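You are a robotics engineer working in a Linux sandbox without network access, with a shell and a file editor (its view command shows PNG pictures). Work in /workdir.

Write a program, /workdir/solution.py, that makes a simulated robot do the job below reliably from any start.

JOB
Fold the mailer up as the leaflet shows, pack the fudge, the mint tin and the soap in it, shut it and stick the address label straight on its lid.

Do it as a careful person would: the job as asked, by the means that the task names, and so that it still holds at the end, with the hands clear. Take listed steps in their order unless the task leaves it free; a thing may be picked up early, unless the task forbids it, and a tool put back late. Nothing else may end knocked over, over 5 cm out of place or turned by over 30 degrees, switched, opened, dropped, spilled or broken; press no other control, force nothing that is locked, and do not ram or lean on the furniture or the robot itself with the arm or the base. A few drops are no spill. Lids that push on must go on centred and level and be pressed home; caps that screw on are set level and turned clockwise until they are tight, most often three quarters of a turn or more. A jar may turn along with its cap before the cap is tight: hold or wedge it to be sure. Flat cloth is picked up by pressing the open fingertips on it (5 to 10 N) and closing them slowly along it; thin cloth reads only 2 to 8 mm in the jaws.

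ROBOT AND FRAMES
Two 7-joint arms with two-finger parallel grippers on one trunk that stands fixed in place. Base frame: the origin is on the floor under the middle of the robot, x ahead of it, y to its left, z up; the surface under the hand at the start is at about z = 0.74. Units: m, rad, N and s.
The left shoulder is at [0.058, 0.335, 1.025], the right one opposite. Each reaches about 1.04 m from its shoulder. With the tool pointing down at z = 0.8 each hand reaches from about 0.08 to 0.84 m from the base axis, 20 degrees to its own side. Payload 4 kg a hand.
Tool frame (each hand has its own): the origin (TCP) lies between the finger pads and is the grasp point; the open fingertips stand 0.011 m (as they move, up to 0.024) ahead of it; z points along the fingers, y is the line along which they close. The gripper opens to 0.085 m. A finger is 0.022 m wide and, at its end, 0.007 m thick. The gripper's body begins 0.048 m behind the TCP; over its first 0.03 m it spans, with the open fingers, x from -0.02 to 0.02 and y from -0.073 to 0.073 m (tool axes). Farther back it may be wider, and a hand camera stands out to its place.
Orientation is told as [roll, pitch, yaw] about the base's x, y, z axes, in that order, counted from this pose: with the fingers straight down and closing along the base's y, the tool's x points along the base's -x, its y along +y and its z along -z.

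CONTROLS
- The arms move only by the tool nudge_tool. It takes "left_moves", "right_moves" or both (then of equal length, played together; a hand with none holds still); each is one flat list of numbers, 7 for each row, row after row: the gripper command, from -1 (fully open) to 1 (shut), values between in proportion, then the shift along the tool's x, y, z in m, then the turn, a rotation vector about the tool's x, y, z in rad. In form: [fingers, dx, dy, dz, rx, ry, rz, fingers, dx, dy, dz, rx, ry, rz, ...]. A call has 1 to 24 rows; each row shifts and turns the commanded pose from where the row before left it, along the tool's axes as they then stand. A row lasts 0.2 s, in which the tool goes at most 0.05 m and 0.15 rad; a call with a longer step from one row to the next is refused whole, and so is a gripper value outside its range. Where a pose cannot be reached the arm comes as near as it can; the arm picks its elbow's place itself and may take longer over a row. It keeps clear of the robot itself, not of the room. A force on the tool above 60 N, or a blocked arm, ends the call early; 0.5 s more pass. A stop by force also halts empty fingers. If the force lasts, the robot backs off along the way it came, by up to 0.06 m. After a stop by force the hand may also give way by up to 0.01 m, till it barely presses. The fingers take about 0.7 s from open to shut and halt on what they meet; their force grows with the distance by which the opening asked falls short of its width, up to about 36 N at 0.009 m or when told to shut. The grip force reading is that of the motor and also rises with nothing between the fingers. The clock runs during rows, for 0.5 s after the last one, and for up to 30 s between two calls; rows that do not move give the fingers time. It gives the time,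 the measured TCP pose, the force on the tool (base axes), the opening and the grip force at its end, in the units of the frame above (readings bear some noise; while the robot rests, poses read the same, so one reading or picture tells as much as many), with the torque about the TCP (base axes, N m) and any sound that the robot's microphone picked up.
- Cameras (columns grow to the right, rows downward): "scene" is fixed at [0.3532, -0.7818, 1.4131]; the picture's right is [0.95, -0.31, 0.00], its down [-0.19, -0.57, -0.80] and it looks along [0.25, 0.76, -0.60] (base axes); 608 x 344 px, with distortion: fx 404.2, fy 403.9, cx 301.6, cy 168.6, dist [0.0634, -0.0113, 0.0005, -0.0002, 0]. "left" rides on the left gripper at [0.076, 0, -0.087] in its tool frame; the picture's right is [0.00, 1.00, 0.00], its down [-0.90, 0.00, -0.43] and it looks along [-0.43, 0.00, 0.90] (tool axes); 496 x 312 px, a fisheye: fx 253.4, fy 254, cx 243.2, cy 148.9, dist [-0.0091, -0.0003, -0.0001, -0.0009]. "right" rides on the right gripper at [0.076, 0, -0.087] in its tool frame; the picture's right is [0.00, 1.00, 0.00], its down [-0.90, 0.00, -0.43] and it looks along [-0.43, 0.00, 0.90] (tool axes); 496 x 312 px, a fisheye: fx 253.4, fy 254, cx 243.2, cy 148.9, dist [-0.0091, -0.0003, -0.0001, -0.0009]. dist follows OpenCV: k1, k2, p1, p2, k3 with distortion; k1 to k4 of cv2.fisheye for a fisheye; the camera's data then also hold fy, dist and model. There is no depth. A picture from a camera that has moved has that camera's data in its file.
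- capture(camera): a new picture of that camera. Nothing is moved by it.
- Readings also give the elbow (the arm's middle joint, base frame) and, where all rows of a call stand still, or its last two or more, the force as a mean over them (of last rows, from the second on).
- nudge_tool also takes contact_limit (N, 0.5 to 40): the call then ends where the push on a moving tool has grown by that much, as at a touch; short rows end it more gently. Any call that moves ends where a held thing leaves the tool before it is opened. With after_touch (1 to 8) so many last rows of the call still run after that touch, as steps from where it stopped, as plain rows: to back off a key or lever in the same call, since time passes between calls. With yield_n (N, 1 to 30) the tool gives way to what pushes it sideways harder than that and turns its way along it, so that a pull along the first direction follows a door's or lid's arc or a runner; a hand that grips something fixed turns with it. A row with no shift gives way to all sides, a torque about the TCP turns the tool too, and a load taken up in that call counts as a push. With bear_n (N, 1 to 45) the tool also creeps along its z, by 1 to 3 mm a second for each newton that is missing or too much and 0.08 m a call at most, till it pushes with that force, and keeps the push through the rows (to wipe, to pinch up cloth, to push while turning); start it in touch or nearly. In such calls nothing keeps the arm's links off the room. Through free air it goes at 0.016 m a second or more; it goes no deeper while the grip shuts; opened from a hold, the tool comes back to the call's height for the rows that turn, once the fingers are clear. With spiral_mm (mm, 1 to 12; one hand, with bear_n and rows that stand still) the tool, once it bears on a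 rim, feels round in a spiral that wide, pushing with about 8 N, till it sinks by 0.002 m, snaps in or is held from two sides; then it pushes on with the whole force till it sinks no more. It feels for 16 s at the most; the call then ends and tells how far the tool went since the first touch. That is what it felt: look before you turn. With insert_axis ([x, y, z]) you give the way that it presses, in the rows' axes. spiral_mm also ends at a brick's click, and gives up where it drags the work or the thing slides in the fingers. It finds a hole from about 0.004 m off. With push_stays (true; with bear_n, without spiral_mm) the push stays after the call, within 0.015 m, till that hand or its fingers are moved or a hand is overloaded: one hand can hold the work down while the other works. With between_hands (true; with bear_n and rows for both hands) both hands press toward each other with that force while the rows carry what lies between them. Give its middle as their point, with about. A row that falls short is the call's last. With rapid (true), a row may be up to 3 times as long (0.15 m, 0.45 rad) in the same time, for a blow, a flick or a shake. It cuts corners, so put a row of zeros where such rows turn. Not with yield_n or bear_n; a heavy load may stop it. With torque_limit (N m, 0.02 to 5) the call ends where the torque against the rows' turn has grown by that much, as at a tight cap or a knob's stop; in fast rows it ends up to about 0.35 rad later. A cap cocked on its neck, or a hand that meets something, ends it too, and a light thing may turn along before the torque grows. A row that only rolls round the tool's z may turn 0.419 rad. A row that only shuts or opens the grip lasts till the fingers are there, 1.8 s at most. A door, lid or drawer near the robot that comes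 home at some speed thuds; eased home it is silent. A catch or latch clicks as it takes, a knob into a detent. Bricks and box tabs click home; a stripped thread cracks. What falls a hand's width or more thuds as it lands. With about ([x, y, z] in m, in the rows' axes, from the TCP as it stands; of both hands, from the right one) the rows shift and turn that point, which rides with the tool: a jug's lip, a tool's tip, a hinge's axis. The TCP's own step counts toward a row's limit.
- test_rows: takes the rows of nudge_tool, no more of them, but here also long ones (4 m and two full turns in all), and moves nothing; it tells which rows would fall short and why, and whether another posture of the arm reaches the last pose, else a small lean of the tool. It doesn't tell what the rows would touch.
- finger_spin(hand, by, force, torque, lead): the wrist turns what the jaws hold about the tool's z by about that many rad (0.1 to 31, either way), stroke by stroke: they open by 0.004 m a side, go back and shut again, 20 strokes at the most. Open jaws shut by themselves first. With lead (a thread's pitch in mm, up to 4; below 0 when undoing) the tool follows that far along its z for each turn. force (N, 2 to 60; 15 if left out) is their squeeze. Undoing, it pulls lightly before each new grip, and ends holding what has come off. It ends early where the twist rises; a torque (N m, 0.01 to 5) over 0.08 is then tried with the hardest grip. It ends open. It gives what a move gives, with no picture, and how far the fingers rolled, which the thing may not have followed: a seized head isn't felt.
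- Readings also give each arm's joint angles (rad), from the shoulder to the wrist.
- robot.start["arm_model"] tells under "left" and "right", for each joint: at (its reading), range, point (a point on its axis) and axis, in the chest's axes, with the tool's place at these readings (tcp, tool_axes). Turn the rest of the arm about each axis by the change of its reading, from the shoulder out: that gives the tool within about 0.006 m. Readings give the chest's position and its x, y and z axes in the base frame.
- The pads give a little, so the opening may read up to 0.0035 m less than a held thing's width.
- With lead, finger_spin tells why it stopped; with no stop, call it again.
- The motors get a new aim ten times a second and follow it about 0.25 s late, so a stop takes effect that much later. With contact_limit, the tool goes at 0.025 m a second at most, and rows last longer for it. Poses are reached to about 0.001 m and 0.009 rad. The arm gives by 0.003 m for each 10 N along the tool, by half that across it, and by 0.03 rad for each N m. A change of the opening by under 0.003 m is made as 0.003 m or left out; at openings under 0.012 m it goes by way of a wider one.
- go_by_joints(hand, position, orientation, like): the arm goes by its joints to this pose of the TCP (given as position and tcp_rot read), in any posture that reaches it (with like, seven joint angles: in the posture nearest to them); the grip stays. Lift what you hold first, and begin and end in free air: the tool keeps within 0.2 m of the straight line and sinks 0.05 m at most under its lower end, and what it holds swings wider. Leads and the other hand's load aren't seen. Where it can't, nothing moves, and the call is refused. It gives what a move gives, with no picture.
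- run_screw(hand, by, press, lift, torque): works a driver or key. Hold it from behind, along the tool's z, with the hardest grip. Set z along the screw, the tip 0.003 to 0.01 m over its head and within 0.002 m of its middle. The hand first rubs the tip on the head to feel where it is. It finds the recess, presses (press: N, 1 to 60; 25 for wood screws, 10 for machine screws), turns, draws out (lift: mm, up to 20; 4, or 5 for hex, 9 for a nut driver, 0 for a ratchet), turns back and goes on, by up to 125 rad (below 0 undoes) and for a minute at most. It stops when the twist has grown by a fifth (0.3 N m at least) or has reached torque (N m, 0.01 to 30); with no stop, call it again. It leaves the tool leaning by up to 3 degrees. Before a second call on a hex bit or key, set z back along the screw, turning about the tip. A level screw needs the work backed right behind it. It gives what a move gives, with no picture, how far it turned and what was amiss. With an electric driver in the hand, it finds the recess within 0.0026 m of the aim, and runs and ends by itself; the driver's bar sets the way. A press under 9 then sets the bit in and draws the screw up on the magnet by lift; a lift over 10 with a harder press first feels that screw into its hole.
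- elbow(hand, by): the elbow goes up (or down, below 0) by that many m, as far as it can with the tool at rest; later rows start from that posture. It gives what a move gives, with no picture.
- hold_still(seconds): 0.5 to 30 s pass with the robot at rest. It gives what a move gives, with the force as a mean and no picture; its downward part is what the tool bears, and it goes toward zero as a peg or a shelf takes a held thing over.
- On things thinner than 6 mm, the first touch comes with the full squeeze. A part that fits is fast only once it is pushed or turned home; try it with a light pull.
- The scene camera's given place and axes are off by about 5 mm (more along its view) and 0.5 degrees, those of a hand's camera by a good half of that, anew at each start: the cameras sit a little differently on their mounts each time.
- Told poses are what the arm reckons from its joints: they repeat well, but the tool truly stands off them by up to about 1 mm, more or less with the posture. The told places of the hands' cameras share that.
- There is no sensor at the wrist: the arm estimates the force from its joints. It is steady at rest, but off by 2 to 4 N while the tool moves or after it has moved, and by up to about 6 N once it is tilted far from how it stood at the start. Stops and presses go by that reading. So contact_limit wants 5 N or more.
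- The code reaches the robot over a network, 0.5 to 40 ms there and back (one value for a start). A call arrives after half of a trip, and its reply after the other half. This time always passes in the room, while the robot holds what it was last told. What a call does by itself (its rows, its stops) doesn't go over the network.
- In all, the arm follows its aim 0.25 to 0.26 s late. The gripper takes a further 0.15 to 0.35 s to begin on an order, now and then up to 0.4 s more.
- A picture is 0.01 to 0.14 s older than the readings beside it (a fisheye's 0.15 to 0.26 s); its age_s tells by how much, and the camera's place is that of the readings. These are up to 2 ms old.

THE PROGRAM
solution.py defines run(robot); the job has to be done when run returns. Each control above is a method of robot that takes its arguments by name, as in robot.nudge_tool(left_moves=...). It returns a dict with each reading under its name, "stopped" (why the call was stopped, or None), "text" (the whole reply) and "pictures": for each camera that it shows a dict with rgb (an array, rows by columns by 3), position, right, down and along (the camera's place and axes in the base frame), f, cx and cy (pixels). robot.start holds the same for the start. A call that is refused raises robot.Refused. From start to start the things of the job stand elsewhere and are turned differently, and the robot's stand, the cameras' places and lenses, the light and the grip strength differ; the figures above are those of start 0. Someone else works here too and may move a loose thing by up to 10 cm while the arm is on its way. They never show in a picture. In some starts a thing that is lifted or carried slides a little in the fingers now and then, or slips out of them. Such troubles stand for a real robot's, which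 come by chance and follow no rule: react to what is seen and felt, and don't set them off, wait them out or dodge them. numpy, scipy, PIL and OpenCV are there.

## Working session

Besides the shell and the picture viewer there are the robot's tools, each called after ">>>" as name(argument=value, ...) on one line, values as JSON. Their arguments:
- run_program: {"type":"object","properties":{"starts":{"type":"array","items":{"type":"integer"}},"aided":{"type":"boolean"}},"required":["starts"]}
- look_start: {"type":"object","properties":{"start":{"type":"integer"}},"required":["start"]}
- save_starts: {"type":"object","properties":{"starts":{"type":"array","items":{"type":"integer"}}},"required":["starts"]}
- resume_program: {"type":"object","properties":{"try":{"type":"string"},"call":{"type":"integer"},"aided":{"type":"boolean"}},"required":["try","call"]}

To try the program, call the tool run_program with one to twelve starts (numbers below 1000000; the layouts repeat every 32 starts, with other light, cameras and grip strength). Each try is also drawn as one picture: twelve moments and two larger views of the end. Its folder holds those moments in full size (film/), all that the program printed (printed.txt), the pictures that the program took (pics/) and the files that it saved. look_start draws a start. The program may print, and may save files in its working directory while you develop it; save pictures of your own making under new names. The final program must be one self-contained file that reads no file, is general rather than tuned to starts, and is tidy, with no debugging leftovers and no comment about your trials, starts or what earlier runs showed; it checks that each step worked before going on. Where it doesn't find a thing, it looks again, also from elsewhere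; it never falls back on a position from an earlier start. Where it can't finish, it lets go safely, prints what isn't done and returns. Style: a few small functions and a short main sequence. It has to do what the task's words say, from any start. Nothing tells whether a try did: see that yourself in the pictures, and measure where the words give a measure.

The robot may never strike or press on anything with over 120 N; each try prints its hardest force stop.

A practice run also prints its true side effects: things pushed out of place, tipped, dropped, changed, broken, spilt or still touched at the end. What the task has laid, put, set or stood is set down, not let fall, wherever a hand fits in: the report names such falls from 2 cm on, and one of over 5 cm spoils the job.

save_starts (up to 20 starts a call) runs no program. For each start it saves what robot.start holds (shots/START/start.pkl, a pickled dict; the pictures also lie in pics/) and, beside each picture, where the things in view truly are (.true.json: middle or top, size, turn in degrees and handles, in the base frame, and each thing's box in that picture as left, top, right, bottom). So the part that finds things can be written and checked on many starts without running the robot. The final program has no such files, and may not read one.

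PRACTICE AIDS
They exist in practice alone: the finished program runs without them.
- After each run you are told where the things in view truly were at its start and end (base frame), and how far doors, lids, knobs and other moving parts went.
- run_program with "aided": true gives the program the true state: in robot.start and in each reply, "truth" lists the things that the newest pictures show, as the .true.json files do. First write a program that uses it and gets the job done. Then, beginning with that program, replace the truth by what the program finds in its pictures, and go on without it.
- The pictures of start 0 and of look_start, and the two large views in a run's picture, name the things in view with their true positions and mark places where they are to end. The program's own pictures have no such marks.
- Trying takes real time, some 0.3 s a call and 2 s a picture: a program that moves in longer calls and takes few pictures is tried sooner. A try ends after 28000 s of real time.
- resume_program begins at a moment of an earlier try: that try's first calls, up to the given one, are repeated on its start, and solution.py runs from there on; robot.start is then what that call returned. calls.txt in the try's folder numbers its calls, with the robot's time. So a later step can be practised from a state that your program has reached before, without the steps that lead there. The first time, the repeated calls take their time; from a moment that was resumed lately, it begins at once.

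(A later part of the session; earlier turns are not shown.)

>>> run_program(starts=[97,98,99,102,103,104,106,107,109,110,111,112], aided=true)

```text
start 97: the program ran to its end; ended at 625 s after 341 calls; force stops 0; side effects: none; picture: runs/065_start97/film.png
truly, at the start (base frame, m): mailer middle [0.562, 0.082, 0.741], turned -173.0 degrees; fudge middle [0.675, 0.445, 0.748], turned -35.0 degrees; mailer inside top [0.563, 0.078, 0.743], turned -173.0 degrees; mint tin middle [0.504, 0.554, 0.748], turned -167.0 degrees; soap middle [0.436, 0.397, 0.748], turned -156.0 degrees; address label middle [0.431, -0.327, 0.816], turned -65.0 degrees; mailer right inner wall middle [0.356, 0.058, 0.741], turned to -0.0 degrees (shut 90.0, open 0.0); mailer right wall top middle [0.393, 0.062, 0.741], turned to -0.0 degrees (shut 90.0, open 0.0); mailer right back ear middle [0.453, -0.024, 0.741], turned to 0.0 degrees (shut 90.0, open 0.0); mailer right outer wall middle [0.43, 0.066, 0.741], turned to -0.0 degrees (shut 90.0, open 0.0); mailer right lid wing middle [0.472, -0.116, 0.741], turned to 0.0 degrees (shut 90.0, open 0.0); mailer right front ear middle [0.431, 0.159, 0.741], turned to -0.0 degrees (shut 90.0, open 0.0); mailer back wall middle [0.573, -0.011, 0.741], turned to -0.0 degrees (shut 90.0, open 0.0); mailer lid middle [0.584, -0.102, 0.741], turned to -0.0 degrees (shut 90.0, open 0.0); mailer front wall middle [0.552, 0.174, 0.741], turned to 0.0 degrees (shut 90.0, open 0.0); label feeder middle [0.461, -0.313, 0.777], turned -65.0 degrees
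truly, at the end (base frame, m): mailer middle [0.52, 0.142, 0.741], turned -84.0 degrees; fudge middle [0.675, 0.445, 0.748], turned -35.0 degrees; mailer inside top [0.524, 0.142, 0.743], turned -84.0 degrees; mint tin middle [0.504, 0.554, 0.748], turned -167.0 degrees; soap middle [0.403, 0.507, 0.748], turned -156.0 degrees; address label middle [0.431, -0.327, 0.816], turned -65.0 degrees; mailer tuck flap middle [0.58, 0.149, 0.956], turned to 0.0 degrees (shut 90.0, open 0.0); mailer left lid wing middle [0.567, 0.261, 0.868], turned to -1.4 degrees (shut 90.0, open 0.0); mailer left wall top middle [0.509, 0.236, 0.81], turned to 93.1 degrees (shut 90.0, open 0.0); mailer lid middle [0.579, 0.149, 0.868], turned to -1.3 degrees (shut 90.0, open 0.0)
truly, parts that move: mailer right inner wall turns from 90 (shut) to 0 (open) degrees: -0 at the start, -0 to 0.2 on the way, 0.2 at the end; mailer right wall top turns from 90 (shut) to 0 (open) degrees: -0 at the start, -0 to 0.3 on the way, 0.3 at the end; mailer right back ear turns from 90 (shut) to 0 (open) degrees: 0 at the start, -5.5 to 152.2 on the way, 90 at the end; mailer right outer wall turns from 90 (shut) to 0 (open) degrees: -0 at the start, -0 to 2.2 on the way, 0.5 at the end; mailer right lid wing turns from 90 (shut) to 0 (open) degrees: 0 at the start, 0 to 0.1 on the way, 0.1 at the end; mailer right front ear turns from 90 (shut) to 0 (open) degrees: -0 at the start, -7.3 to 155.5 on the way, 90 at the end; mailer back wall turns from 90 (shut) to 0 (open) degrees: -0 at the start, -0.1 to 143.7 on the way, 90.4 at the end; mailer lid turns from 90 (shut) to 0 (open) degrees: -0 at the start, -1.4 to 0.6 on the way, -1.3 at the end
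Stopped: roll in did not work. Not done: fold tray, pack goods, shut mailer, label mailer

start 98: the program ran to its end; ended at 952 s after 535 calls; force stops 0; side effects: none; picture: runs/065_start98/film.png
truly, at the start (base frame, m): mailer middle [0.487, -0.051, 0.741], turned -85.0 degrees; fudge middle [0.73, 0.322, 0.748], turned -153.0 degrees; mailer inside top [0.491, -0.051, 0.743], turned -85.0 degrees; mint tin middle [0.586, 0.228, 0.748], turned 65.0 degrees; soap middle [0.455, 0.276, 0.748], turned -112.0 degrees; address label middle [0.493, -0.422, 0.816], turned -105.0 degrees; mailer right outer wall middle [0.5, -0.184, 0.741], turned to -0.0 degrees (shut 90.0, open 0.0); mailer right wall top middle [0.503, -0.221, 0.741], turned to 0.0 degrees (shut 90.0, open 0.0); mailer right back ear middle [0.59, -0.163, 0.741], turned to 0.0 degrees (shut 90.0, open 0.0); mailer right inner wall middle [0.507, -0.258, 0.741], turned to 0.0 degrees (shut 90.0, open 0.0); mailer right front ear middle [0.407, -0.181, 0.741], turned to -0.0 degrees (shut 90.0, open 0.0); mailer back wall middle [0.58, -0.042, 0.741], turned to -0.0 degrees (shut 90.0, open 0.0); mailer front wall middle [0.394, -0.06, 0.741], turned to 0.0 degrees (shut 90.0, open 0.0); mailer right lid wing middle [0.682, -0.146, 0.741], turned to 0.0 degrees (shut 90.0, open 0.0); mailer left inner wall middle [0.467, 0.156, 0.741], turned to 0.0 degrees (shut 90.0, open 0.0); mailer lid middle [0.672, -0.034, 0.741], turned to -0.0 degrees (shut 90.0, open 0.0)
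truly, at the end (base frame, m): address label middle [0.531, 0.001, 0.81], turned -92.0 degrees
truly, parts that move: mailer right outer wall turns from 90 (shut) to 0 (open) degrees: -0 at the start, -0 to 90.5 on the way, 89.6 at the end; mailer right wall top turns from 90 (shut) to 0 (open) degrees: 0 at the start, 0 to 94.3 on the way, 91.2 at the end; mailer right back ear turns from 90 (shut) to 0 (open) degrees: 0 at the start, -5.2 to 151.1 on the way, 89.5 at the end; mailer right inner wall turns from 90 (shut) to 0 (open) degrees: 0 at the start, 0 to 154.6 on the way, 88.2 at the end; mailer right front ear turns from 90 (shut) to 0 (open) degrees: -0 at the start, -4.8 to 157.1 on the way, 89.7 at the end; mailer back wall turns from 90 (shut) to 0 (open) degrees: -0 at the start, -0 to 143.6 on the way, 90.8 at the end; mailer front wall turns from 90 (shut) to 0 (open) degrees: 0 at the start, 0 to 143.7 on the way, 89.4 at the end; mailer right lid wing turns from 90 (shut) to 0 (open) degrees: 0 at the start, 0 to 153.1 on the way, 90.7 at the end

start 99: the program ran to its end; ended at 1011 s after 561 calls; force stops 0; side effects: none; picture: runs/065_start99/film.png
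truly, at the start (base frame, m): mailer middle [0.498, -0.136, 0.741], turned -15.0 degrees; fudge middle [0.607, 0.387, 0.748], turned -107.0 degrees; mailer inside top [0.499, -0.132, 0.743], turned -15.0 degrees; mint tin middle [0.424, 0.188, 0.748], turned 91.0 degrees; soap middle [0.361, 0.407, 0.748], turned -178.0 degrees; address label middle [0.475, -0.386, 0.816], turned -121.0 degrees; mailer front wall middle [0.475, -0.226, 0.741], turned to 0.0 degrees (shut 90.0, open 0.0); mailer tuck flap middle [0.567, 0.129, 0.741], turned to -0.0 degrees (shut 90.0, open 0.0); mailer right front ear middle [0.592, -0.256, 0.741], turned to -0.0 degrees (shut 90.0, open 0.0); mailer right outer wall middle [0.627, -0.17, 0.741], turned to -0.0 degrees (shut 90.0, open 0.0); mailer left lid wing middle [0.436, 0.072, 0.741], turned to 0.0 degrees (shut 90.0, open 0.0); mailer back wall middle [0.522, -0.046, 0.741], turned to -0.0 degrees (shut 90.0, open 0.0); mailer lid middle [0.545, 0.043, 0.741], turned to -0.0 degrees (shut 90.0, open 0.0); mailer left front ear middle [0.358, -0.195, 0.741], turned to -0.0 degrees (shut 90.0, open 0.0); mailer right wall top middle [0.664, -0.179, 0.741], turned to 0.0 degrees (shut 90.0, open 0.0); mailer left outer wall middle [0.37, -0.103, 0.741], turned to -0.0 degrees (shut 90.0, open 0.0)
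truly, at the end (base frame, m): address label middle [0.532, 0.002, 0.81], turned -91.0 degrees
truly, parts that move: mailer front wall turns from 90 (shut) to 0 (open) degrees: 0 at the start, 0 to 143.6 on the way, 89.4 at the end; mailer tuck flap turns from 90 (shut) to 0 (open) degrees: -0 at the start, -0 to 127.7 on the way, 88.1 at the end; mailer right front ear turns from 90 (shut) to 0 (open) degrees: -0 at the start, -4.4 to 157.1 on the way, 89.7 at the end; mailer right outer wall turns from 90 (shut) to 0 (open) degrees: -0 at the start, -0 to 90.5 on the way, 89.6 at the end; mailer left lid wing turns from 90 (shut) to 0 (open) degrees: 0 at the start, -2.6 to 161.9 on the way, 89.2 at the end; mailer back wall turns from 90 (shut) to 0 (open) degrees: -0 at the start, -0 to 143.9 on the way, 90.2 at the end; mailer lid turns from 90 (shut) to 0 (open) degrees: -0 at the start, -3.5 to 91.5 on the way, 91.5 at the end; mailer left front ear turns from 90 (shut) to 0 (open) degrees: -0 at the start, -17.1 to 155.1 on the way, 89.5 at the end

start 102: the program ran to its end; ended at 1058 s after 593 calls; force stops 0; side effects: none; picture: runs/065_start102/film.png
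truly, at the start (base frame, m): mailer middle [0.63, -0.032, 0.741], turned 74.0 degrees; fudge middle [0.741, 0.407, 0.748], turned 30.0 degrees; mailer inside top [0.626, -0.031, 0.743], turned 74.0 degrees; mint tin middle [0.517, 0.197, 0.748], turned 143.0 degrees; soap middle [0.609, 0.333, 0.748], turned 50.0 degrees; address label middle [0.577, -0.465, 0.816], turned -62.0 degrees; mailer right lid wing middle [0.483, 0.128, 0.741], turned to 0.0 degrees (shut 90.0, open 0.0); mailer right back ear middle [0.576, 0.11, 0.741], turned to 0.0 degrees (shut 90.0, open 0.0); mailer right inner wall middle [0.688, 0.167, 0.741], turned to 0.0 degrees (shut 90.0, open 0.0); mailer right wall top middle [0.678, 0.132, 0.741], turned to 0.0 degrees (shut 90.0, open 0.0); mailer left lid wing middle [0.42, -0.088, 0.741], turned to 0.0 degrees (shut 90.0, open 0.0); mailer right outer wall middle [0.667, 0.095, 0.741], turned to -0.0 degrees (shut 90.0, open 0.0); mailer left back ear middle [0.507, -0.123, 0.741], turned to 0.0 degrees (shut 90.0, open 0.0); mailer lid middle [0.452, 0.02, 0.741], turned to -0.0 degrees (shut 90.0, open 0.0); mailer left wall top middle [0.582, -0.196, 0.741], turned to 0.0 degrees (shut 90.0, open 0.0); mailer left outer wall middle [0.592, -0.16, 0.741], turned to -0.0 degrees (shut 90.0, open 0.0)
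truly, at the end (base frame, m): address label middle [0.533, 0.001, 0.81], turned -91.0 degrees
truly, parts that move: mailer right lid wing turns from 90 (shut) to 0 (open) degrees: 0 at the start, 0 to 155.4 on the way, 91.2 at the end; mailer right back ear turns from 90 (shut) to 0 (open) degrees: 0 at the start, -5.7 to 150.9 on the way, 89.5 at the end; mailer right inner wall turns from 90 (shut) to 0 (open) degrees: 0 at the start, 0 to 154.5 on the way, 88.7 at the end; mailer right wall top turns from 90 (shut) to 0 (open) degrees: 0 at the start, 0 to 94.1 on the way, 90.7 at the end; mailer left lid wing turns from 90 (shut) to 0 (open) degrees: 0 at the start, -2.6 to 160.2 on the way, 89.2 at the end; mailer right outer wall turns from 90 (shut) to 0 (open) degrees: -0 at the start, -0 to 90.5 on the way, 89.6 at the end; mailer left back ear turns from 90 (shut) to 0 (open) degrees: 0 at the start, -17.9 to 150.8 on the way, 89.5 at the end; mailer lid turns from 90 (shut) to 0 (open) degrees: -0 at the start, -3.7 to 91.5 on the way, 91.3 at the end

start 103: the program ran to its end; ended at 992 s after 543 calls; force stops 0; side effects: none; picture: runs/065_start103/film.png
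truly, at the start (base frame, m): mailer middle [0.53, 0.086, 0.741], turned -106.0 degrees; fudge middle [0.653, 0.422, 0.748], turned 162.0 degrees; mailer inside top [0.534, 0.085, 0.743], turned -106.0 degrees; mint tin middle [0.721, 0.273, 0.748], turned -170.0 degrees; soap middle [0.527, 0.437, 0.748], turned 118.0 degrees; address label middle [0.508, -0.313, 0.816], turned -109.0 degrees; mailer left inner wall middle [0.588, 0.286, 0.741], turned to 0.0 degrees (shut 90.0, open 0.0); mailer right front ear middle [0.407, -0.005, 0.741], turned to -0.0 degrees (shut 90.0, open 0.0); mailer left wall top middle [0.578, 0.25, 0.741], turned to 0.0 degrees (shut 90.0, open 0.0); mailer left front ear middle [0.475, 0.228, 0.741], turned to -0.0 degrees (shut 90.0, open 0.0); mailer left outer wall middle [0.567, 0.214, 0.741], turned to -0.0 degrees (shut 90.0, open 0.0); mailer right wall top middle [0.482, -0.078, 0.741], turned to 0.0 degrees (shut 90.0, open 0.0); mailer right outer wall middle [0.493, -0.042, 0.741], turned to -0.0 degrees (shut 90.0, open 0.0); mailer right inner wall middle [0.472, -0.114, 0.741], turned to 0.0 degrees (shut 90.0, open 0.0); mailer front wall middle [0.44, 0.112, 0.741], turned to 0.0 degrees (shut 90.0, open 0.0); mailer left back ear middle [0.652, 0.177, 0.741], turned to 0.0 degrees (shut 90.0, open 0.0)
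truly, at the end (base frame, m): address label middle [0.532, 0.001, 0.81], turned -92.0 degrees
truly, parts that move: mailer left inner wall turns from 90 (shut) to 0 (open) degrees: 0 at the start, 0 to 154.4 on the way, 88.3 at the end; mailer right front ear turns from 90 (shut) to 0 (open) degrees: -0 at the start, -5.9 to 157.6 on the way, 89.7 at the end; mailer left wall top turns from 90 (shut) to 0 (open) degrees: 0 at the start, 0 to 94.9 on the way, 91.1 at the end; mailer left front ear turns from 90 (shut) to 0 (open) degrees: -0 at the start, -17.7 to 157 on the way, 89.5 at the end; mailer left outer wall turns from 90 (shut) to 0 (open) degrees: -0 at the start, -0 to 90.5 on the way, 89.6 at the end; mailer right wall top turns from 90 (shut) to 0 (open) degrees: 0 at the start, 0 to 94.1 on the way, 90.5 at the end; mailer right outer wall turns from 90 (shut) to 0 (open) degrees: -0 at the start, -0 to 90.5 on the way, 89.6 at the end; mailer right inner wall turns from 90 (shut) to 0 (open) degrees: 0 at the start, 0 to 154.5 on the way, 88.9 at the end

start 104: the program ran to its end; ended at 1032 s after 580 calls; force stops 0; side effects: none; picture: runs/065_start104/film.png
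truly, at the start (base frame, m): mailer middle [0.569, -0.072, 0.741], turned -18.0 degrees; fudge middle [0.575, 0.312, 0.748], turned 114.0 degrees; mailer inside top [0.57, -0.068, 0.743], turned -18.0 degrees; mint tin middle [0.38, 0.319, 0.748], turned -84.0 degrees; soap middle [0.71, 0.352, 0.748], turned 80.0 degrees; address label middle [0.438, -0.333, 0.816], turned -78.0 degrees; mailer front wall middle [0.54, -0.16, 0.741], turned to 0.0 degrees (shut 90.0, open 0.0); label feeder middle [0.471, -0.326, 0.777], turned -78.0 degrees; mailer left front ear middle [0.425, -0.122, 0.741], turned to -0.0 degrees (shut 90.0, open 0.0); mailer right front ear middle [0.656, -0.197, 0.741], turned to -0.0 degrees (shut 90.0, open 0.0); mailer left outer wall middle [0.442, -0.031, 0.741], turned to -0.0 degrees (shut 90.0, open 0.0); mailer left wall top middle [0.406, -0.019, 0.741], turned to 0.0 degrees (shut 90.0, open 0.0); mailer right outer wall middle [0.695, -0.113, 0.741], turned to -0.0 degrees (shut 90.0, open 0.0); mailer left lid wing middle [0.519, 0.14, 0.741], turned to 0.0 degrees (shut 90.0, open 0.0); mailer tuck flap middle [0.654, 0.188, 0.741], turned to -0.0 degrees (shut 90.0, open 0.0); mailer back wall middle [0.598, 0.017, 0.741], turned to -0.0 degrees (shut 90.0, open 0.0)
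truly, at the end (base frame, m): address label middle [0.537, 0.002, 0.81], turned -90.0 degrees
truly, parts that move: mailer front wall turns from 90 (shut) to 0 (open) degrees: 0 at the start, -0.1 to 143.6 on the way, 89.4 at the end; mailer left front ear turns from 90 (shut) to 0 (open) degrees: -0 at the start, -17.4 to 156 on the way, 89.5 at the end; mailer right front ear turns from 90 (shut) to 0 (open) degrees: -0 at the start, -4.7 to 157.9 on the way, 89.6 at the end; mailer left outer wall turns from 90 (shut) to 0 (open) degrees: -0 at the start, -0 to 90.5 on the way, 89.6 at the end; mailer left wall top turns from 90 (shut) to 0 (open) degrees: 0 at the start, 0 to 94.9 on the way, 91.4 at the end; mailer right outer wall turns from 90 (shut) to 0 (open) degrees: -0 at the start, -0 to 90.5 on the way, 89.6 at the end; mailer left lid wing turns from 90 (shut) to 0 (open) degrees: 0 at the start, -2.6 to 161 on the way, 89.2 at the end; mailer tuck flap turns from 90 (shut) to 0 (open) degrees: -0 at the start, -0 to 128.3 on the way, 88.3 at the end

start 106: the program ran to its end; ended at 1036 s after 567 calls; force stops 0; side effects: none; picture: runs/065_start106/film.png
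truly, at the start (base frame, m): mailer middle [0.595, 0.086, 0.741], turned -111.0 degrees; fudge middle [0.803, 0.274, 0.748], turned -144.0 degrees; mailer inside top [0.599, 0.084, 0.743], turned -111.0 degrees; mint tin middle [0.568, 0.448, 0.748], turned 5.0 degrees; soap middle [0.525, 0.329, 0.748], turned 100.0 degrees; address label middle [0.568, -0.334, 0.816], turned -107.0 degrees; mailer left front ear middle [0.551, 0.232, 0.741], turned to -0.0 degrees (shut 90.0, open 0.0); mailer left inner wall middle [0.668, 0.281, 0.741], turned to 0.0 degrees (shut 90.0, open 0.0); mailer left wall top middle [0.655, 0.246, 0.741], turned to 0.0 degrees (shut 90.0, open 0.0); mailer right inner wall middle [0.522, -0.109, 0.741], turned to 0.0 degrees (shut 90.0, open 0.0); mailer right wall top middle [0.535, -0.074, 0.741], turned to 0.0 degrees (shut 90.0, open 0.0); mailer left outer wall middle [0.642, 0.21, 0.741], turned to -0.0 degrees (shut 90.0, open 0.0); mailer right front ear middle [0.466, 0.004, 0.741], turned to -0.0 degrees (shut 90.0, open 0.0); mailer right outer wall middle [0.548, -0.039, 0.741], turned to -0.0 degrees (shut 90.0, open 0.0); mailer front wall middle [0.508, 0.118, 0.741], turned to 0.0 degrees (shut 90.0, open 0.0); mailer right back ear middle [0.639, -0.06, 0.741], turned to 0.0 degrees (shut 90.0, open 0.0)
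truly, at the end (base frame, m): address label middle [0.533, 0.001, 0.81], turned -91.0 degrees
truly, parts that move: mailer left front ear turns from 90 (shut) to 0 (open) degrees: -0 at the start, -17.9 to 156 on the way, 89.5 at the end; mailer left inner wall turns from 90 (shut) to 0 (open) degrees: 0 at the start, 0 to 154.4 on the way, 88.3 at the end; mailer left wall top turns from 90 (shut) to 0 (open) degrees: 0 at the start, 0 to 94.9 on the way, 91.1 at the end; mailer right inner wall turns from 90 (shut) to 0 (open) degrees: 0 at the start, 0 to 154.5 on the way, 89.6 at the end; mailer right wall top turns from 90 (shut) to 0 (open) degrees: 0 at the start, 0 to 94.1 on the way, 89.8 at the end; mailer left outer wall turns from 90 (shut) to 0 (open) degrees: -0 at the start, -0 to 90.5 on the way, 89.6 at the end; mailer right front ear turns from 90 (shut) to 0 (open) degrees: -0 at the start, -6.4 to 158.7 on the way, 89.7 at the end; mailer right outer wall turns from 90 (shut) to 0 (open) degrees: -0 at the start, -0 to 90.5 on the way, 89.6 at the end

start 107: the program ran to its end; ended at 974 s after 533 calls; force stops 0; side effects: none; picture: runs/065_start107/film.png
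truly, at the start (base frame, m): mailer middle [0.583, 0.173, 0.741], turned -59.0 degrees; fudge middle [0.822, 0.453, 0.748], turned 68.0 degrees; mailer inside top [0.586, 0.175, 0.743], turned -59.0 degrees; mint tin middle [0.713, 0.578, 0.748], turned -95.0 degrees; soap middle [0.59, 0.565, 0.748], turned 177.0 degrees; address label middle [0.621, -0.279, 0.816], turned -108.0 degrees; mailer left inner wall middle [0.476, 0.352, 0.741], turned to 0.0 degrees (shut 90.0, open 0.0); mailer left wall top middle [0.495, 0.32, 0.741], turned to -0.0 degrees (shut 90.0, open 0.0); mailer front wall middle [0.503, 0.125, 0.741], turned to 0.0 degrees (shut 90.0, open 0.0); mailer right front ear middle [0.566, 0.022, 0.741], turned to -0.0 degrees (shut 90.0, open 0.0); mailer left outer wall middle [0.514, 0.287, 0.741], turned to -0.0 degrees (shut 90.0, open 0.0); mailer left back ear middle [0.599, 0.325, 0.741], turned to 0.0 degrees (shut 90.0, open 0.0); mailer left front ear middle [0.441, 0.23, 0.741], turned to -0.0 degrees (shut 90.0, open 0.0); mailer left lid wing middle [0.684, 0.365, 0.741], turned to 0.0 degrees (shut 90.0, open 0.0); mailer right outer wall middle [0.651, 0.059, 0.741], turned to -0.0 degrees (shut 90.0, open 0.0); mailer right wall top middle [0.671, 0.027, 0.741], turned to 0.0 degrees (shut 90.0, open 0.0)
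truly, at the end (base frame, m): address label middle [0.532, 0.007, 0.81], turned -89.0 degrees
truly, parts that move: mailer left inner wall turns from 90 (shut) to 0 (open) degrees: 0 at the start, 0 to 154.4 on the way, 88.6 at the end; mailer left wall top turns from 90 (shut) to 0 (open) degrees: -0 at the start, -0 to 95 on the way, 90.8 at the end; mailer front wall turns from 90 (shut) to 0 (open) degrees: 0 at the start, 0 to 144.3 on the way, 89.4 at the end; mailer right front ear turns from 90 (shut) to 0 (open) degrees: -0 at the start, -6.2 to 155.6 on the way, 89.6 at the end; mailer left outer wall turns from 90 (shut) to 0 (open) degrees: -0 at the start, -0 to 90.5 on the way, 89.6 at the end; mailer left back ear turns from 90 (shut) to 0 (open) degrees: 0 at the start, -17.8 to 157.3 on the way, 89.5 at the end; mailer left front ear turns from 90 (shut) to 0 (open) degrees: -0 at the start, -18 to 153.3 on the way, 89.5 at the end; mailer left lid wing turns from 90 (shut) to 0 (open) degrees: 0 at the start, -2.6 to 160.9 on the way, 89.2 at the end

start 109: the program ran to its end; ended at 1076 s after 619 calls; force stops 0; side effects: none; picture: runs/065_start109/film.png
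truly, at the start (base frame, m): mailer middle [0.545, -0.205, 0.741], turned -30.0 degrees; fudge middle [0.453, 0.086, 0.748], turned 165.0 degrees; mailer inside top [0.547, -0.201, 0.743], turned -30.0 degrees; mint tin middle [0.66, 0.157, 0.748], turned -96.0 degrees; soap middle [0.479, 0.366, 0.748], turned -151.0 degrees; address label middle [0.497, -0.449, 0.816], turned -88.0 degrees; mailer front wall middle [0.498, -0.286, 0.741], turned to 0.0 degrees (shut 90.0, open 0.0); mailer left front ear middle [0.393, -0.224, 0.741], turned to -0.0 degrees (shut 90.0, open 0.0); mailer left outer wall middle [0.429, -0.139, 0.741], turned to -0.0 degrees (shut 90.0, open 0.0); mailer left wall top middle [0.396, -0.12, 0.741], turned to -0.0 degrees (shut 90.0, open 0.0); mailer right front ear middle [0.604, -0.345, 0.741], turned to -0.0 degrees (shut 90.0, open 0.0); label feeder middle [0.53, -0.447, 0.777], turned -88.0 degrees; mailer back wall middle [0.591, -0.123, 0.741], turned to -0.0 degrees (shut 90.0, open 0.0); mailer right outer wall middle [0.66, -0.271, 0.741], turned to -0.0 degrees (shut 90.0, open 0.0); mailer left back ear middle [0.485, -0.064, 0.741], turned to 0.0 degrees (shut 90.0, open 0.0); mailer left inner wall middle [0.364, -0.101, 0.741], turned to -0.0 degrees (shut 90.0, open 0.0)
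truly, at the end (base frame, m): address label middle [0.532, 0.007, 0.81], turned -90.0 degrees
truly, parts that move: mailer front wall turns from 90 (shut) to 0 (open) degrees: 0 at the start, -0.1 to 144.2 on the way, 89.4 at the end; mailer left front ear turns from 90 (shut) to 0 (open) degrees: -0 at the start, -17.8 to 156.7 on the way, 89.5 at the end; mailer left outer wall turns from 90 (shut) to 0 (open) degrees: -0 at the start, -0 to 90.5 on the way, 89.6 at the end; mailer left wall top turns from 90 (shut) to 0 (open) degrees: -0 at the start, -0 to 94.7 on the way, 90.4 at the end; mailer right front ear turns from 90 (shut) to 0 (open) degrees: -0 at the start, -6 to 157 on the way, 89.6 at the end; mailer back wall turns from 90 (shut) to 0 (open) degrees: -0 at the start, -0 to 143.6 on the way, 90.4 at the end; mailer right outer wall turns from 90 (shut) to 0 (open) degrees: -0 at the start, -0 to 90.5 on the way, 89.6 at the end; mailer left back ear turns from 90 (shut) to 0 (open) degrees: 0 at the start, -17.5 to 152.4 on the way, 89.5 at the end

start 110: the program ran to its end; ended at 1041 s after 590 calls; force stops 0; side effects: none; picture: runs/065_start110/film.png
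truly, at the start (base frame, m): mailer middle [0.626, -0.009, 0.741], turned 172.0 degrees; fudge middle [0.652, 0.381, 0.748], turned 177.0 degrees; mailer inside top [0.626, -0.013, 0.743], turned 172.0 degrees; mint tin middle [0.521, 0.284, 0.748], turned 28.0 degrees; soap middle [0.774, 0.214, 0.748], turned -169.0 degrees; address label middle [0.645, -0.457, 0.816], turned -70.0 degrees; mailer right lid wing middle [0.49, -0.178, 0.741], turned to 0.0 degrees (shut 90.0, open 0.0); mailer lid middle [0.602, -0.193, 0.741], turned to -0.0 degrees (shut 90.0, open 0.0); mailer right back ear middle [0.494, -0.084, 0.741], turned to 0.0 degrees (shut 90.0, open 0.0); mailer tuck flap middle [0.59, -0.28, 0.741], turned to -0.0 degrees (shut 90.0, open 0.0); mailer back wall middle [0.614, -0.102, 0.741], turned to -0.0 degrees (shut 90.0, open 0.0); mailer right outer wall middle [0.494, 0.009, 0.741], turned to -0.0 degrees (shut 90.0, open 0.0); mailer left lid wing middle [0.713, -0.208, 0.741], turned to 0.0 degrees (shut 90.0, open 0.0); mailer right wall top middle [0.457, 0.014, 0.741], turned to -0.0 degrees (shut 90.0, open 0.0); mailer right inner wall middle [0.42, 0.019, 0.741], turned to -0.0 degrees (shut 90.0, open 0.0); mailer left back ear middle [0.734, -0.116, 0.741], turned to 0.0 degrees (shut 90.0, open 0.0)
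truly, at the end (base frame, m): address label middle [0.535, 0.003, 0.811], turned -92.0 degrees
truly, parts that move: mailer right lid wing turns from 90 (shut) to 0 (open) degrees: 0 at the start, 0 to 161.1 on the way, 94.6 at the end; mailer lid turns from 90 (shut) to 0 (open) degrees: -0 at the start, -3.4 to 91.5 on the way, 91.4 at the end; mailer right back ear turns from 90 (shut) to 0 (open) degrees: 0 at the start, -0.9 to 152.3 on the way, 89.5 at the end; mailer tuck flap turns from 90 (shut) to 0 (open) degrees: -0 at the start, -0.3 to 127.4 on the way, 88.1 at the end; mailer back wall turns from 90 (shut) to 0 (open) degrees: -0 at the start, -0.1 to 142.7 on the way, 90.3 at the end; mailer right outer wall turns from 90 (shut) to 0 (open) degrees: -0 at the start, -0 to 90.5 on the way, 89.6 at the end; mailer left lid wing turns from 90 (shut) to 0 (open) degrees: 0 at the start, 0 to 158.9 on the way, 89.2 at the end; mailer right wall top turns from 90 (shut) to 0 (open) degrees: -0 at the start, -0 to 94.1 on the way, 90.9 at the end

start 111: the program ran to its end; ended at 933 s after 529 calls; force stops 0; side effects: none; picture: runs/065_start111/film.png
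truly, at the start (base frame, m): mailer middle [0.496, 0.001, 0.741], turned -93.0 degrees; fudge middle [0.788, 0.175, 0.748], turned -34.0 degrees; mailer inside top [0.5, 0.0, 0.743], turned -93.0 degrees; mint tin middle [0.607, 0.335, 0.748], turned -77.0 degrees; soap middle [0.72, 0.339, 0.748], turned -93.0 degrees; address label middle [0.537, -0.445, 0.816], turned -80.0 degrees; mailer left inner wall middle [0.507, 0.208, 0.741], turned to 0.0 degrees (shut 90.0, open 0.0); mailer left wall top middle [0.505, 0.171, 0.741], turned to 0.0 degrees (shut 90.0, open 0.0); mailer left outer wall middle [0.503, 0.133, 0.741], turned to -0.0 degrees (shut 90.0, open 0.0); mailer left front ear middle [0.41, 0.126, 0.741], turned to -0.0 degrees (shut 90.0, open 0.0); mailer right inner wall middle [0.486, -0.207, 0.741], turned to 0.0 degrees (shut 90.0, open 0.0); mailer right wall top middle [0.488, -0.17, 0.741], turned to 0.0 degrees (shut 90.0, open 0.0); mailer right outer wall middle [0.49, -0.132, 0.741], turned to -0.0 degrees (shut 90.0, open 0.0); mailer left back ear middle [0.595, 0.117, 0.741], turned to 0.0 degrees (shut 90.0, open 0.0); mailer right back ear middle [0.582, -0.125, 0.741], turned to 0.0 degrees (shut 90.0, open 0.0); mailer right front ear middle [0.398, -0.116, 0.741], turned to -0.0 degrees (shut 90.0, open 0.0)
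truly, at the end (base frame, m): address label middle [0.536, 0.005, 0.81], turned -92.0 degrees
truly, parts that move: mailer left inner wall turns from 90 (shut) to 0 (open) degrees: 0 at the start, 0 to 154.4 on the way, 88.9 at the end; mailer left wall top turns from 90 (shut) to 0 (open) degrees: 0 at the start, 0 to 94.3 on the way, 90.6 at the end; mailer left outer wall turns from 90 (shut) to 0 (open) degrees: -0 at the start, -0 to 90.5 on the way, 89.6 at the end; mailer left front ear turns from 90 (shut) to 0 (open) degrees: -0 at the start, -18.2 to 156.5 on the way, 89.5 at the end; mailer right inner wall turns from 90 (shut) to 0 (open) degrees: 0 at the start, -0.1 to 154.4 on the way, 88.8 at the end; mailer right wall top turns from 90 (shut) to 0 (open) degrees: 0 at the start, 0 to 94.1 on the way, 90.6 at the end; mailer right outer wall turns from 90 (shut) to 0 (open) degrees: -0 at the start, -0 to 90.5 on the way, 89.6 at the end; mailer left back ear turns from 90 (shut) to 0 (open) degrees: 0 at the start, -16.9 to 151.8 on the way, 89.5 at the end

start 112: the program ran to its end; ended at 998 s after 570 calls; force stops 0; side effects: none; picture: runs/065_start112/film.png
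truly, at the start (base frame, m): mailer middle [0.58, -0.083, 0.741], turned -9.0 degrees; fudge middle [0.687, 0.426, 0.748], turned -1.0 degrees; mailer inside top [0.581, -0.079, 0.743], turned -9.0 degrees; mint tin middle [0.397, 0.107, 0.748], turned -81.0 degrees; soap middle [0.629, 0.287, 0.748], turned -160.0 degrees; address label middle [0.441, -0.389, 0.816], turned -75.0 degrees; mailer left lid wing middle [0.498, 0.118, 0.741], turned to 0.0 degrees (shut 90.0, open 0.0); label feeder middle [0.473, -0.38, 0.777], turned -75.0 degrees; mailer left front ear middle [0.446, -0.154, 0.741], turned to -0.0 degrees (shut 90.0, open 0.0); mailer front wall middle [0.565, -0.175, 0.741], turned to 0.0 degrees (shut 90.0, open 0.0); mailer tuck flap middle [0.623, 0.188, 0.741], turned to -0.0 degrees (shut 90.0, open 0.0); mailer lid middle [0.609, 0.1, 0.741], turned to -0.0 degrees (shut 90.0, open 0.0); mailer left outer wall middle [0.449, -0.062, 0.741], turned to -0.0 degrees (shut 90.0, open 0.0); mailer left back ear middle [0.475, 0.028, 0.741], turned to 0.0 degrees (shut 90.0, open 0.0); mailer left wall top middle [0.411, -0.056, 0.741], turned to -0.0 degrees (shut 90.0, open 0.0); mailer right front ear middle [0.685, -0.193, 0.741], turned to -0.0 degrees (shut 90.0, open 0.0)
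truly, at the end (base frame, m): address label middle [0.534, 0.004, 0.811], turned -92.0 degrees
truly, parts that move: mailer left lid wing turns from 90 (shut) to 0 (open) degrees: 0 at the start, -2.7 to 163.1 on the way, 90.2 at the end; mailer left front ear turns from 90 (shut) to 0 (open) degrees: -0 at the start, -17.6 to 154.9 on the way, 89.5 at the end; mailer front wall turns from 90 (shut) to 0 (open) degrees: 0 at the start, -0.1 to 144 on the way, 89.4 at the end; mailer tuck flap turns from 90 (shut) to 0 (open) degrees: -0 at the start, -0 to 127.9 on the way, 88.3 at the end; mailer lid turns from 90 (shut) to 0 (open) degrees: -0 at the start, -3.6 to 91.5 on the way, 91.3 at the end; mailer left outer wall turns from 90 (shut) to 0 (open) degrees: -0 at the start, -0 to 90.5 on the way, 89.6 at the end; mailer left back ear turns from 90 (shut) to 0 (open) degrees: 0 at the start, -17.4 to 155.4 on the way, 89.5 at the end; mailer left wall top turns from 90 (shut) to 0 (open) degrees: -0 at the start, -0 to 95.1 on the way, 91.3 at the end
```

```bash
cd /workdir; cat runs/065_start97/log.txt | tail -40 | cut -c1-200; cat mv
```

```text
== lay_out call 95 t143
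  look 108 t168 (498,141,-85.9) q0.99 err 1.2,0.2,0.1 Lbe=44/41
== lift_ear(1,) call 108 t168
  look 121 t204 (499,142,-85.9) q0.99 err 1.1,-0.6,0.1 B=82 Lbe=0/-0
== raise_wall(1,) call 121 t204
  look 129 t215 (556,141,-87.0) q0.98 err 0.7,-0.4,0.0 B=78
  look 137 t225 (565,140,-85.1) q0.99 err 1.0,-0.1,-0.1 B=77
  look 150 t250 (566,139,-84.6) q0.99 err 0.7,-0.5,0.4 Lfe=43
== lift_ear(-1,) call 150 t250
  look 163 t287 (570,141,-83.4) q0.98 err 2.6,-0.5,0.6 F=82 Lfe=1/0
== raise_wall(-1,) call 163 t287
   best [0.15]
   best [0.9, 0.89]
  look 171 t298 (528,142,-83.0) q0.90 err 2.0,0.0,0.0 F=82
  look 179 t310 (520,141,-83.5) q0.93 err 2.7,-0.7,0.5 F=82
   >> 191 fold_ears:747 stopped in row 3 (right hand): the held thing left the tool; the commanded pose is now the measured one
  look 196 t360 (518,141,-83.5) q0.99 err 0.9,-0.6,0.5 F=77 B=67 Lfe=90/91 Lbe=92/91
== fold_ears(-1,) call 196 t360
   >> 208 fold_ears:747 stopped in row 3 (left hand): the held thing left the tool; the commanded pose is now the measured one
  look 213 t413 (518,142,-83.6) q1.00 err 0.1,-0.3,0.4 F=76 B=69 Rfe=90/91 Rbe=93/90
== fold_ears(1,) call 213 t413
  look 223 t428 (519,142,-82.9) q1.00 err 1.0,0.2,0.1 F=76 B=84 Lfe=90/91 Lbe=92/90 Rfe=90/91 Rbe=94
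== pull_upright(1,) call 223 t428
  look 233 t444 (519,142,-83.5) q1.00 err 0.6,0.1,0.5 F=87 B=82 Lfe=90/90 Lbe=92/90 Rfe=90/91 Rbe=96
== pull_upright(-1,) call 233 t444
  look 240 t456 (520,142,-82.9) q0.98 err 1.3,0.6,0.1 F=93/92 B=92/92
  look 252 t483 (520,140,-82.9) q0.98 err 1.5,-1.6,0.1 Li=95
== bend_inner(-1,) call 252 t483
  look 260 t497 (521,142,-83.0) q0.98 err 1.9,-0.1,0.0 Lo=15 Li=87
== lift_outer(-1,) call 260 t497
   >> 278 roll_in:840 heard: click, click
  look 284 t535 (525,141,-84.7) q0.94 err 4.7,-0.5,-0.7 Lo=96
   best [0.6]
  look 310 t575 (524,142,-84.8) q0.92 err 4.2,-0.3,-0.8 Lo=96
   best [0.57]
   best [0.86, 0.87]
  look 336 t614 (524,142,-84.7) q0.87 err 3.9,-0.3,-0.7 Lo=98
FAILED run:1156 fold_tray:878 fold_side:860 until:852 roll in did not work
== end call 341 t625
real 802.4
#!/bin/sh
# mv RUN from to : moves
awk -v a=$2 -v b=$3 '$1 ~ /^[0-9]+$/ {c=$1} c>=a && c<=b' /workdir/runs/$1/moves.txt | sed 's/ J[-0-9.,]*//g; s/<[a-z_<>]*:[0-9]*//; s/ t[0-9][0-9]*//; s/-0\([, ]\)/0\1/g' | awk 'NF>2' | cut -c1-170
```

View /workdir/runs/065_start110/film.png

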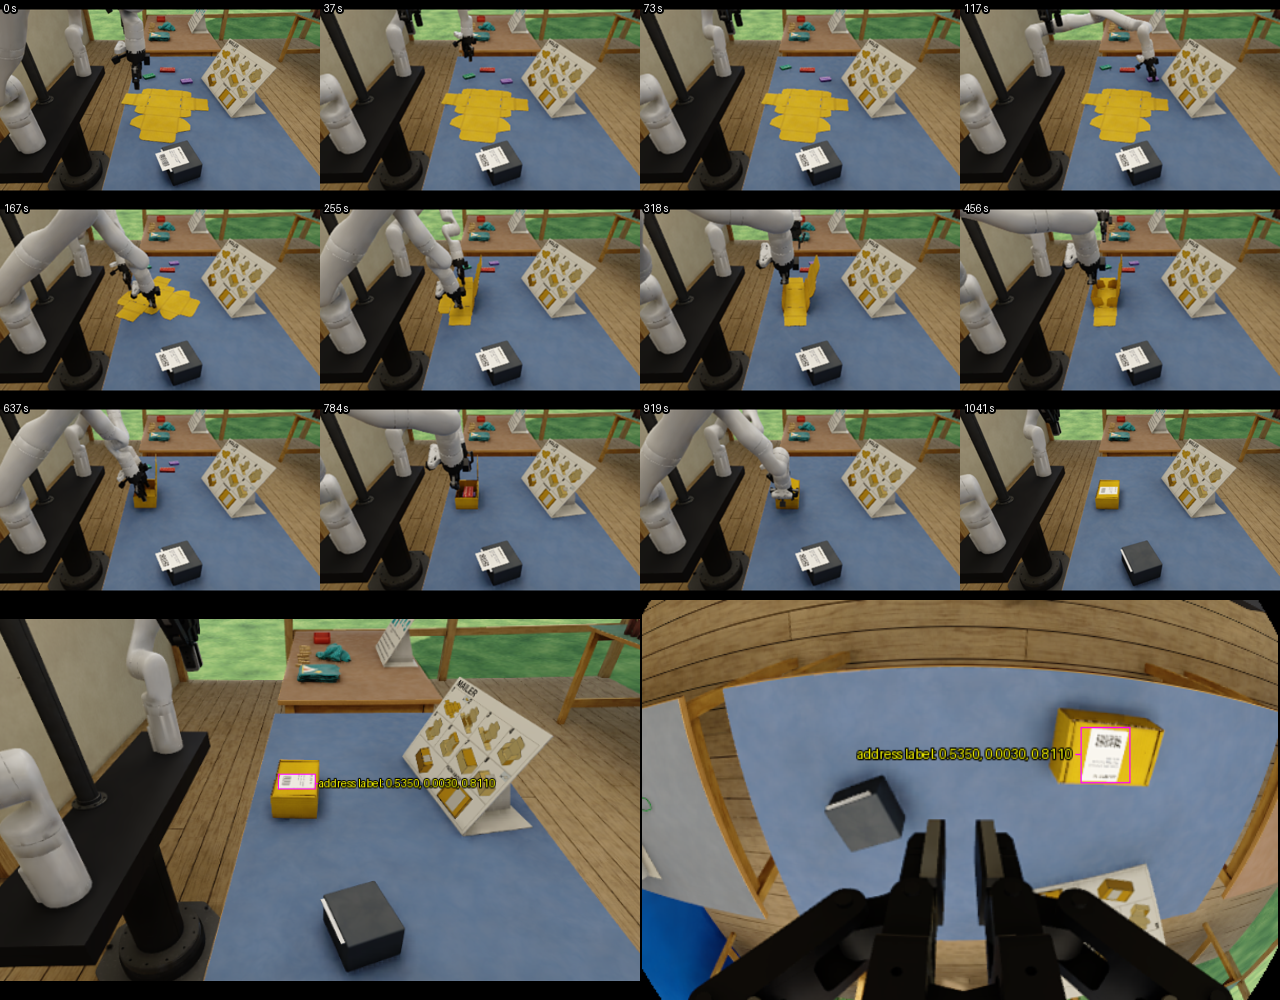

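```bash
cd /workdir && sed -n 836,841p solution.py; for r in runs/065*; do echo $r $(grep -h "heard" $r/log.txt | sed 's/ *>> //'); done; ./mv 065_start97 268 282; for r in runs/065*; do echo $r; grep -v "^==\|heard\|held thing left\|goods\|^real" $r/log.txt | grep ">>\|FAILED\|EXC" | cut -c1-220; done
```

```text
    bot.go(side, inside(0.1, 0.02))
    for z in (0.012, 0.006, *np.arange(0, -0.025, -0.003)):
        if norm(bot.read(side, 'ft_force')) < PRESS:
            bot.go(side, inside(0.1, z))
    bot.wait(3)
    bot.go(side, inside(0.091, 0.02))
runs/065_start102 311 roll_in:839 heard: click, click 367 roll_in:839 heard: click, click
runs/065_start103 265 roll_in:839 heard: click, click 321 roll_in:839 heard: click, click
runs/065_start104 300 roll_in:839 heard: click, click 357 roll_in:839 heard: click, click
runs/065_start106 286 roll_in:839 heard: click, click 342 roll_in:839 heard: click, click
runs/065_start107 253 roll_in:839 heard: click, click 309 roll_in:839 heard: click, click
runs/065_start109 315 roll_in:839 heard: click, click 374 roll_in:839 heard: click, click
runs/065_start110 305 roll_in:839 heard: click, click 363 roll_in:839 heard: click, click
runs/065_start111 246 roll_in:839 heard: click, click 304 roll_in:839 heard: click, click
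runs/065_start112 289 roll_in:839 heard: click, click 344 roll_in:839 heard: click, click
runs/065_start97 278 roll_in:840 heard: click, click
runs/065_start98 260 roll_in:841 heard: click, click 312 roll_in:839 heard: click, click
runs/065_start99 280 roll_in:839 heard: click, click 336 roll_in:839 heard: click, click
268 roll_in:833 l:e-1,0,-1 F-3,-3,1 w9 g24 | (0.52, 0.142, -84.0, 0) Li=123 Lt=57
269 roll_in:834 Li=121 Rfe=90 Lt=58 Lw=-2
270 roll_in:835 l:e-1,-2,1 F-1,-4,2 w20 g1 | (0.52, 0.145, -84.0, 0) Li=125 Rfe=89 Lt=50 Rbe=89
271 roll_in:836 l:e0,-5,0 F-2,-8,2 w20 g3 | (0.519, 0.148, -84.0, 0) Rfe=88 Lt=54
272 roll_in:839 l:e0,-4,2 F1,-7,4 w20 g2 | (0.519, 0.147, -84.0, 0) Li=123 Lt=56
273 roll_in:839 l:e0,-4,7 F-1,-5,18 w20 g1 Li=120 Rbe=88 Lt=59
274 roll_in:839 l:e0,-5,12 F-4,-4,26 w20 g1 Li=113 Lt=67 F=91
275 roll_in:839 l:e0,-5,15 F-4,-2,32 w19 g0 Lbe=90
276 roll_in:839 l:e0,-5,18 F-6,-2,38 w19 g0 Li=111 Lt=69
277 roll_in:839 l:e0,-5,20 F-8,-1,46 w19 g0
278 roll_in:840 Li=86 Lt=95
   >> 278 roll_in:840 heard: click, click
279 roll_in:841 l:e0,0,0 F0,-2,0 w19 g1 | (0.521, 0.143, -84.0, 1) Li=86 Rfe=89 Lt=94 Rbe=89
280 roll_in:842 l:e0,0,0 F0,-2,1 w40 g0 | (0.52, 0.142, -84.0, 0) Lt=93
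281 roll_in:843 l:e0,1,1 F-1,-1,0 w40 g0 Lid=-1
282 look:446 l:e0,0,1 F-3,0,0 w40 g0
runs/065_start102
runs/065_start103
runs/065_start104
runs/065_start106
runs/065_start107
runs/065_start109
runs/065_start110
runs/065_start111
runs/065_start112
runs/065_start97
FAILED run:1156 fold_tray:878 fold_side:860 until:852 roll in did not work
runs/065_start98
runs/065_start99
```

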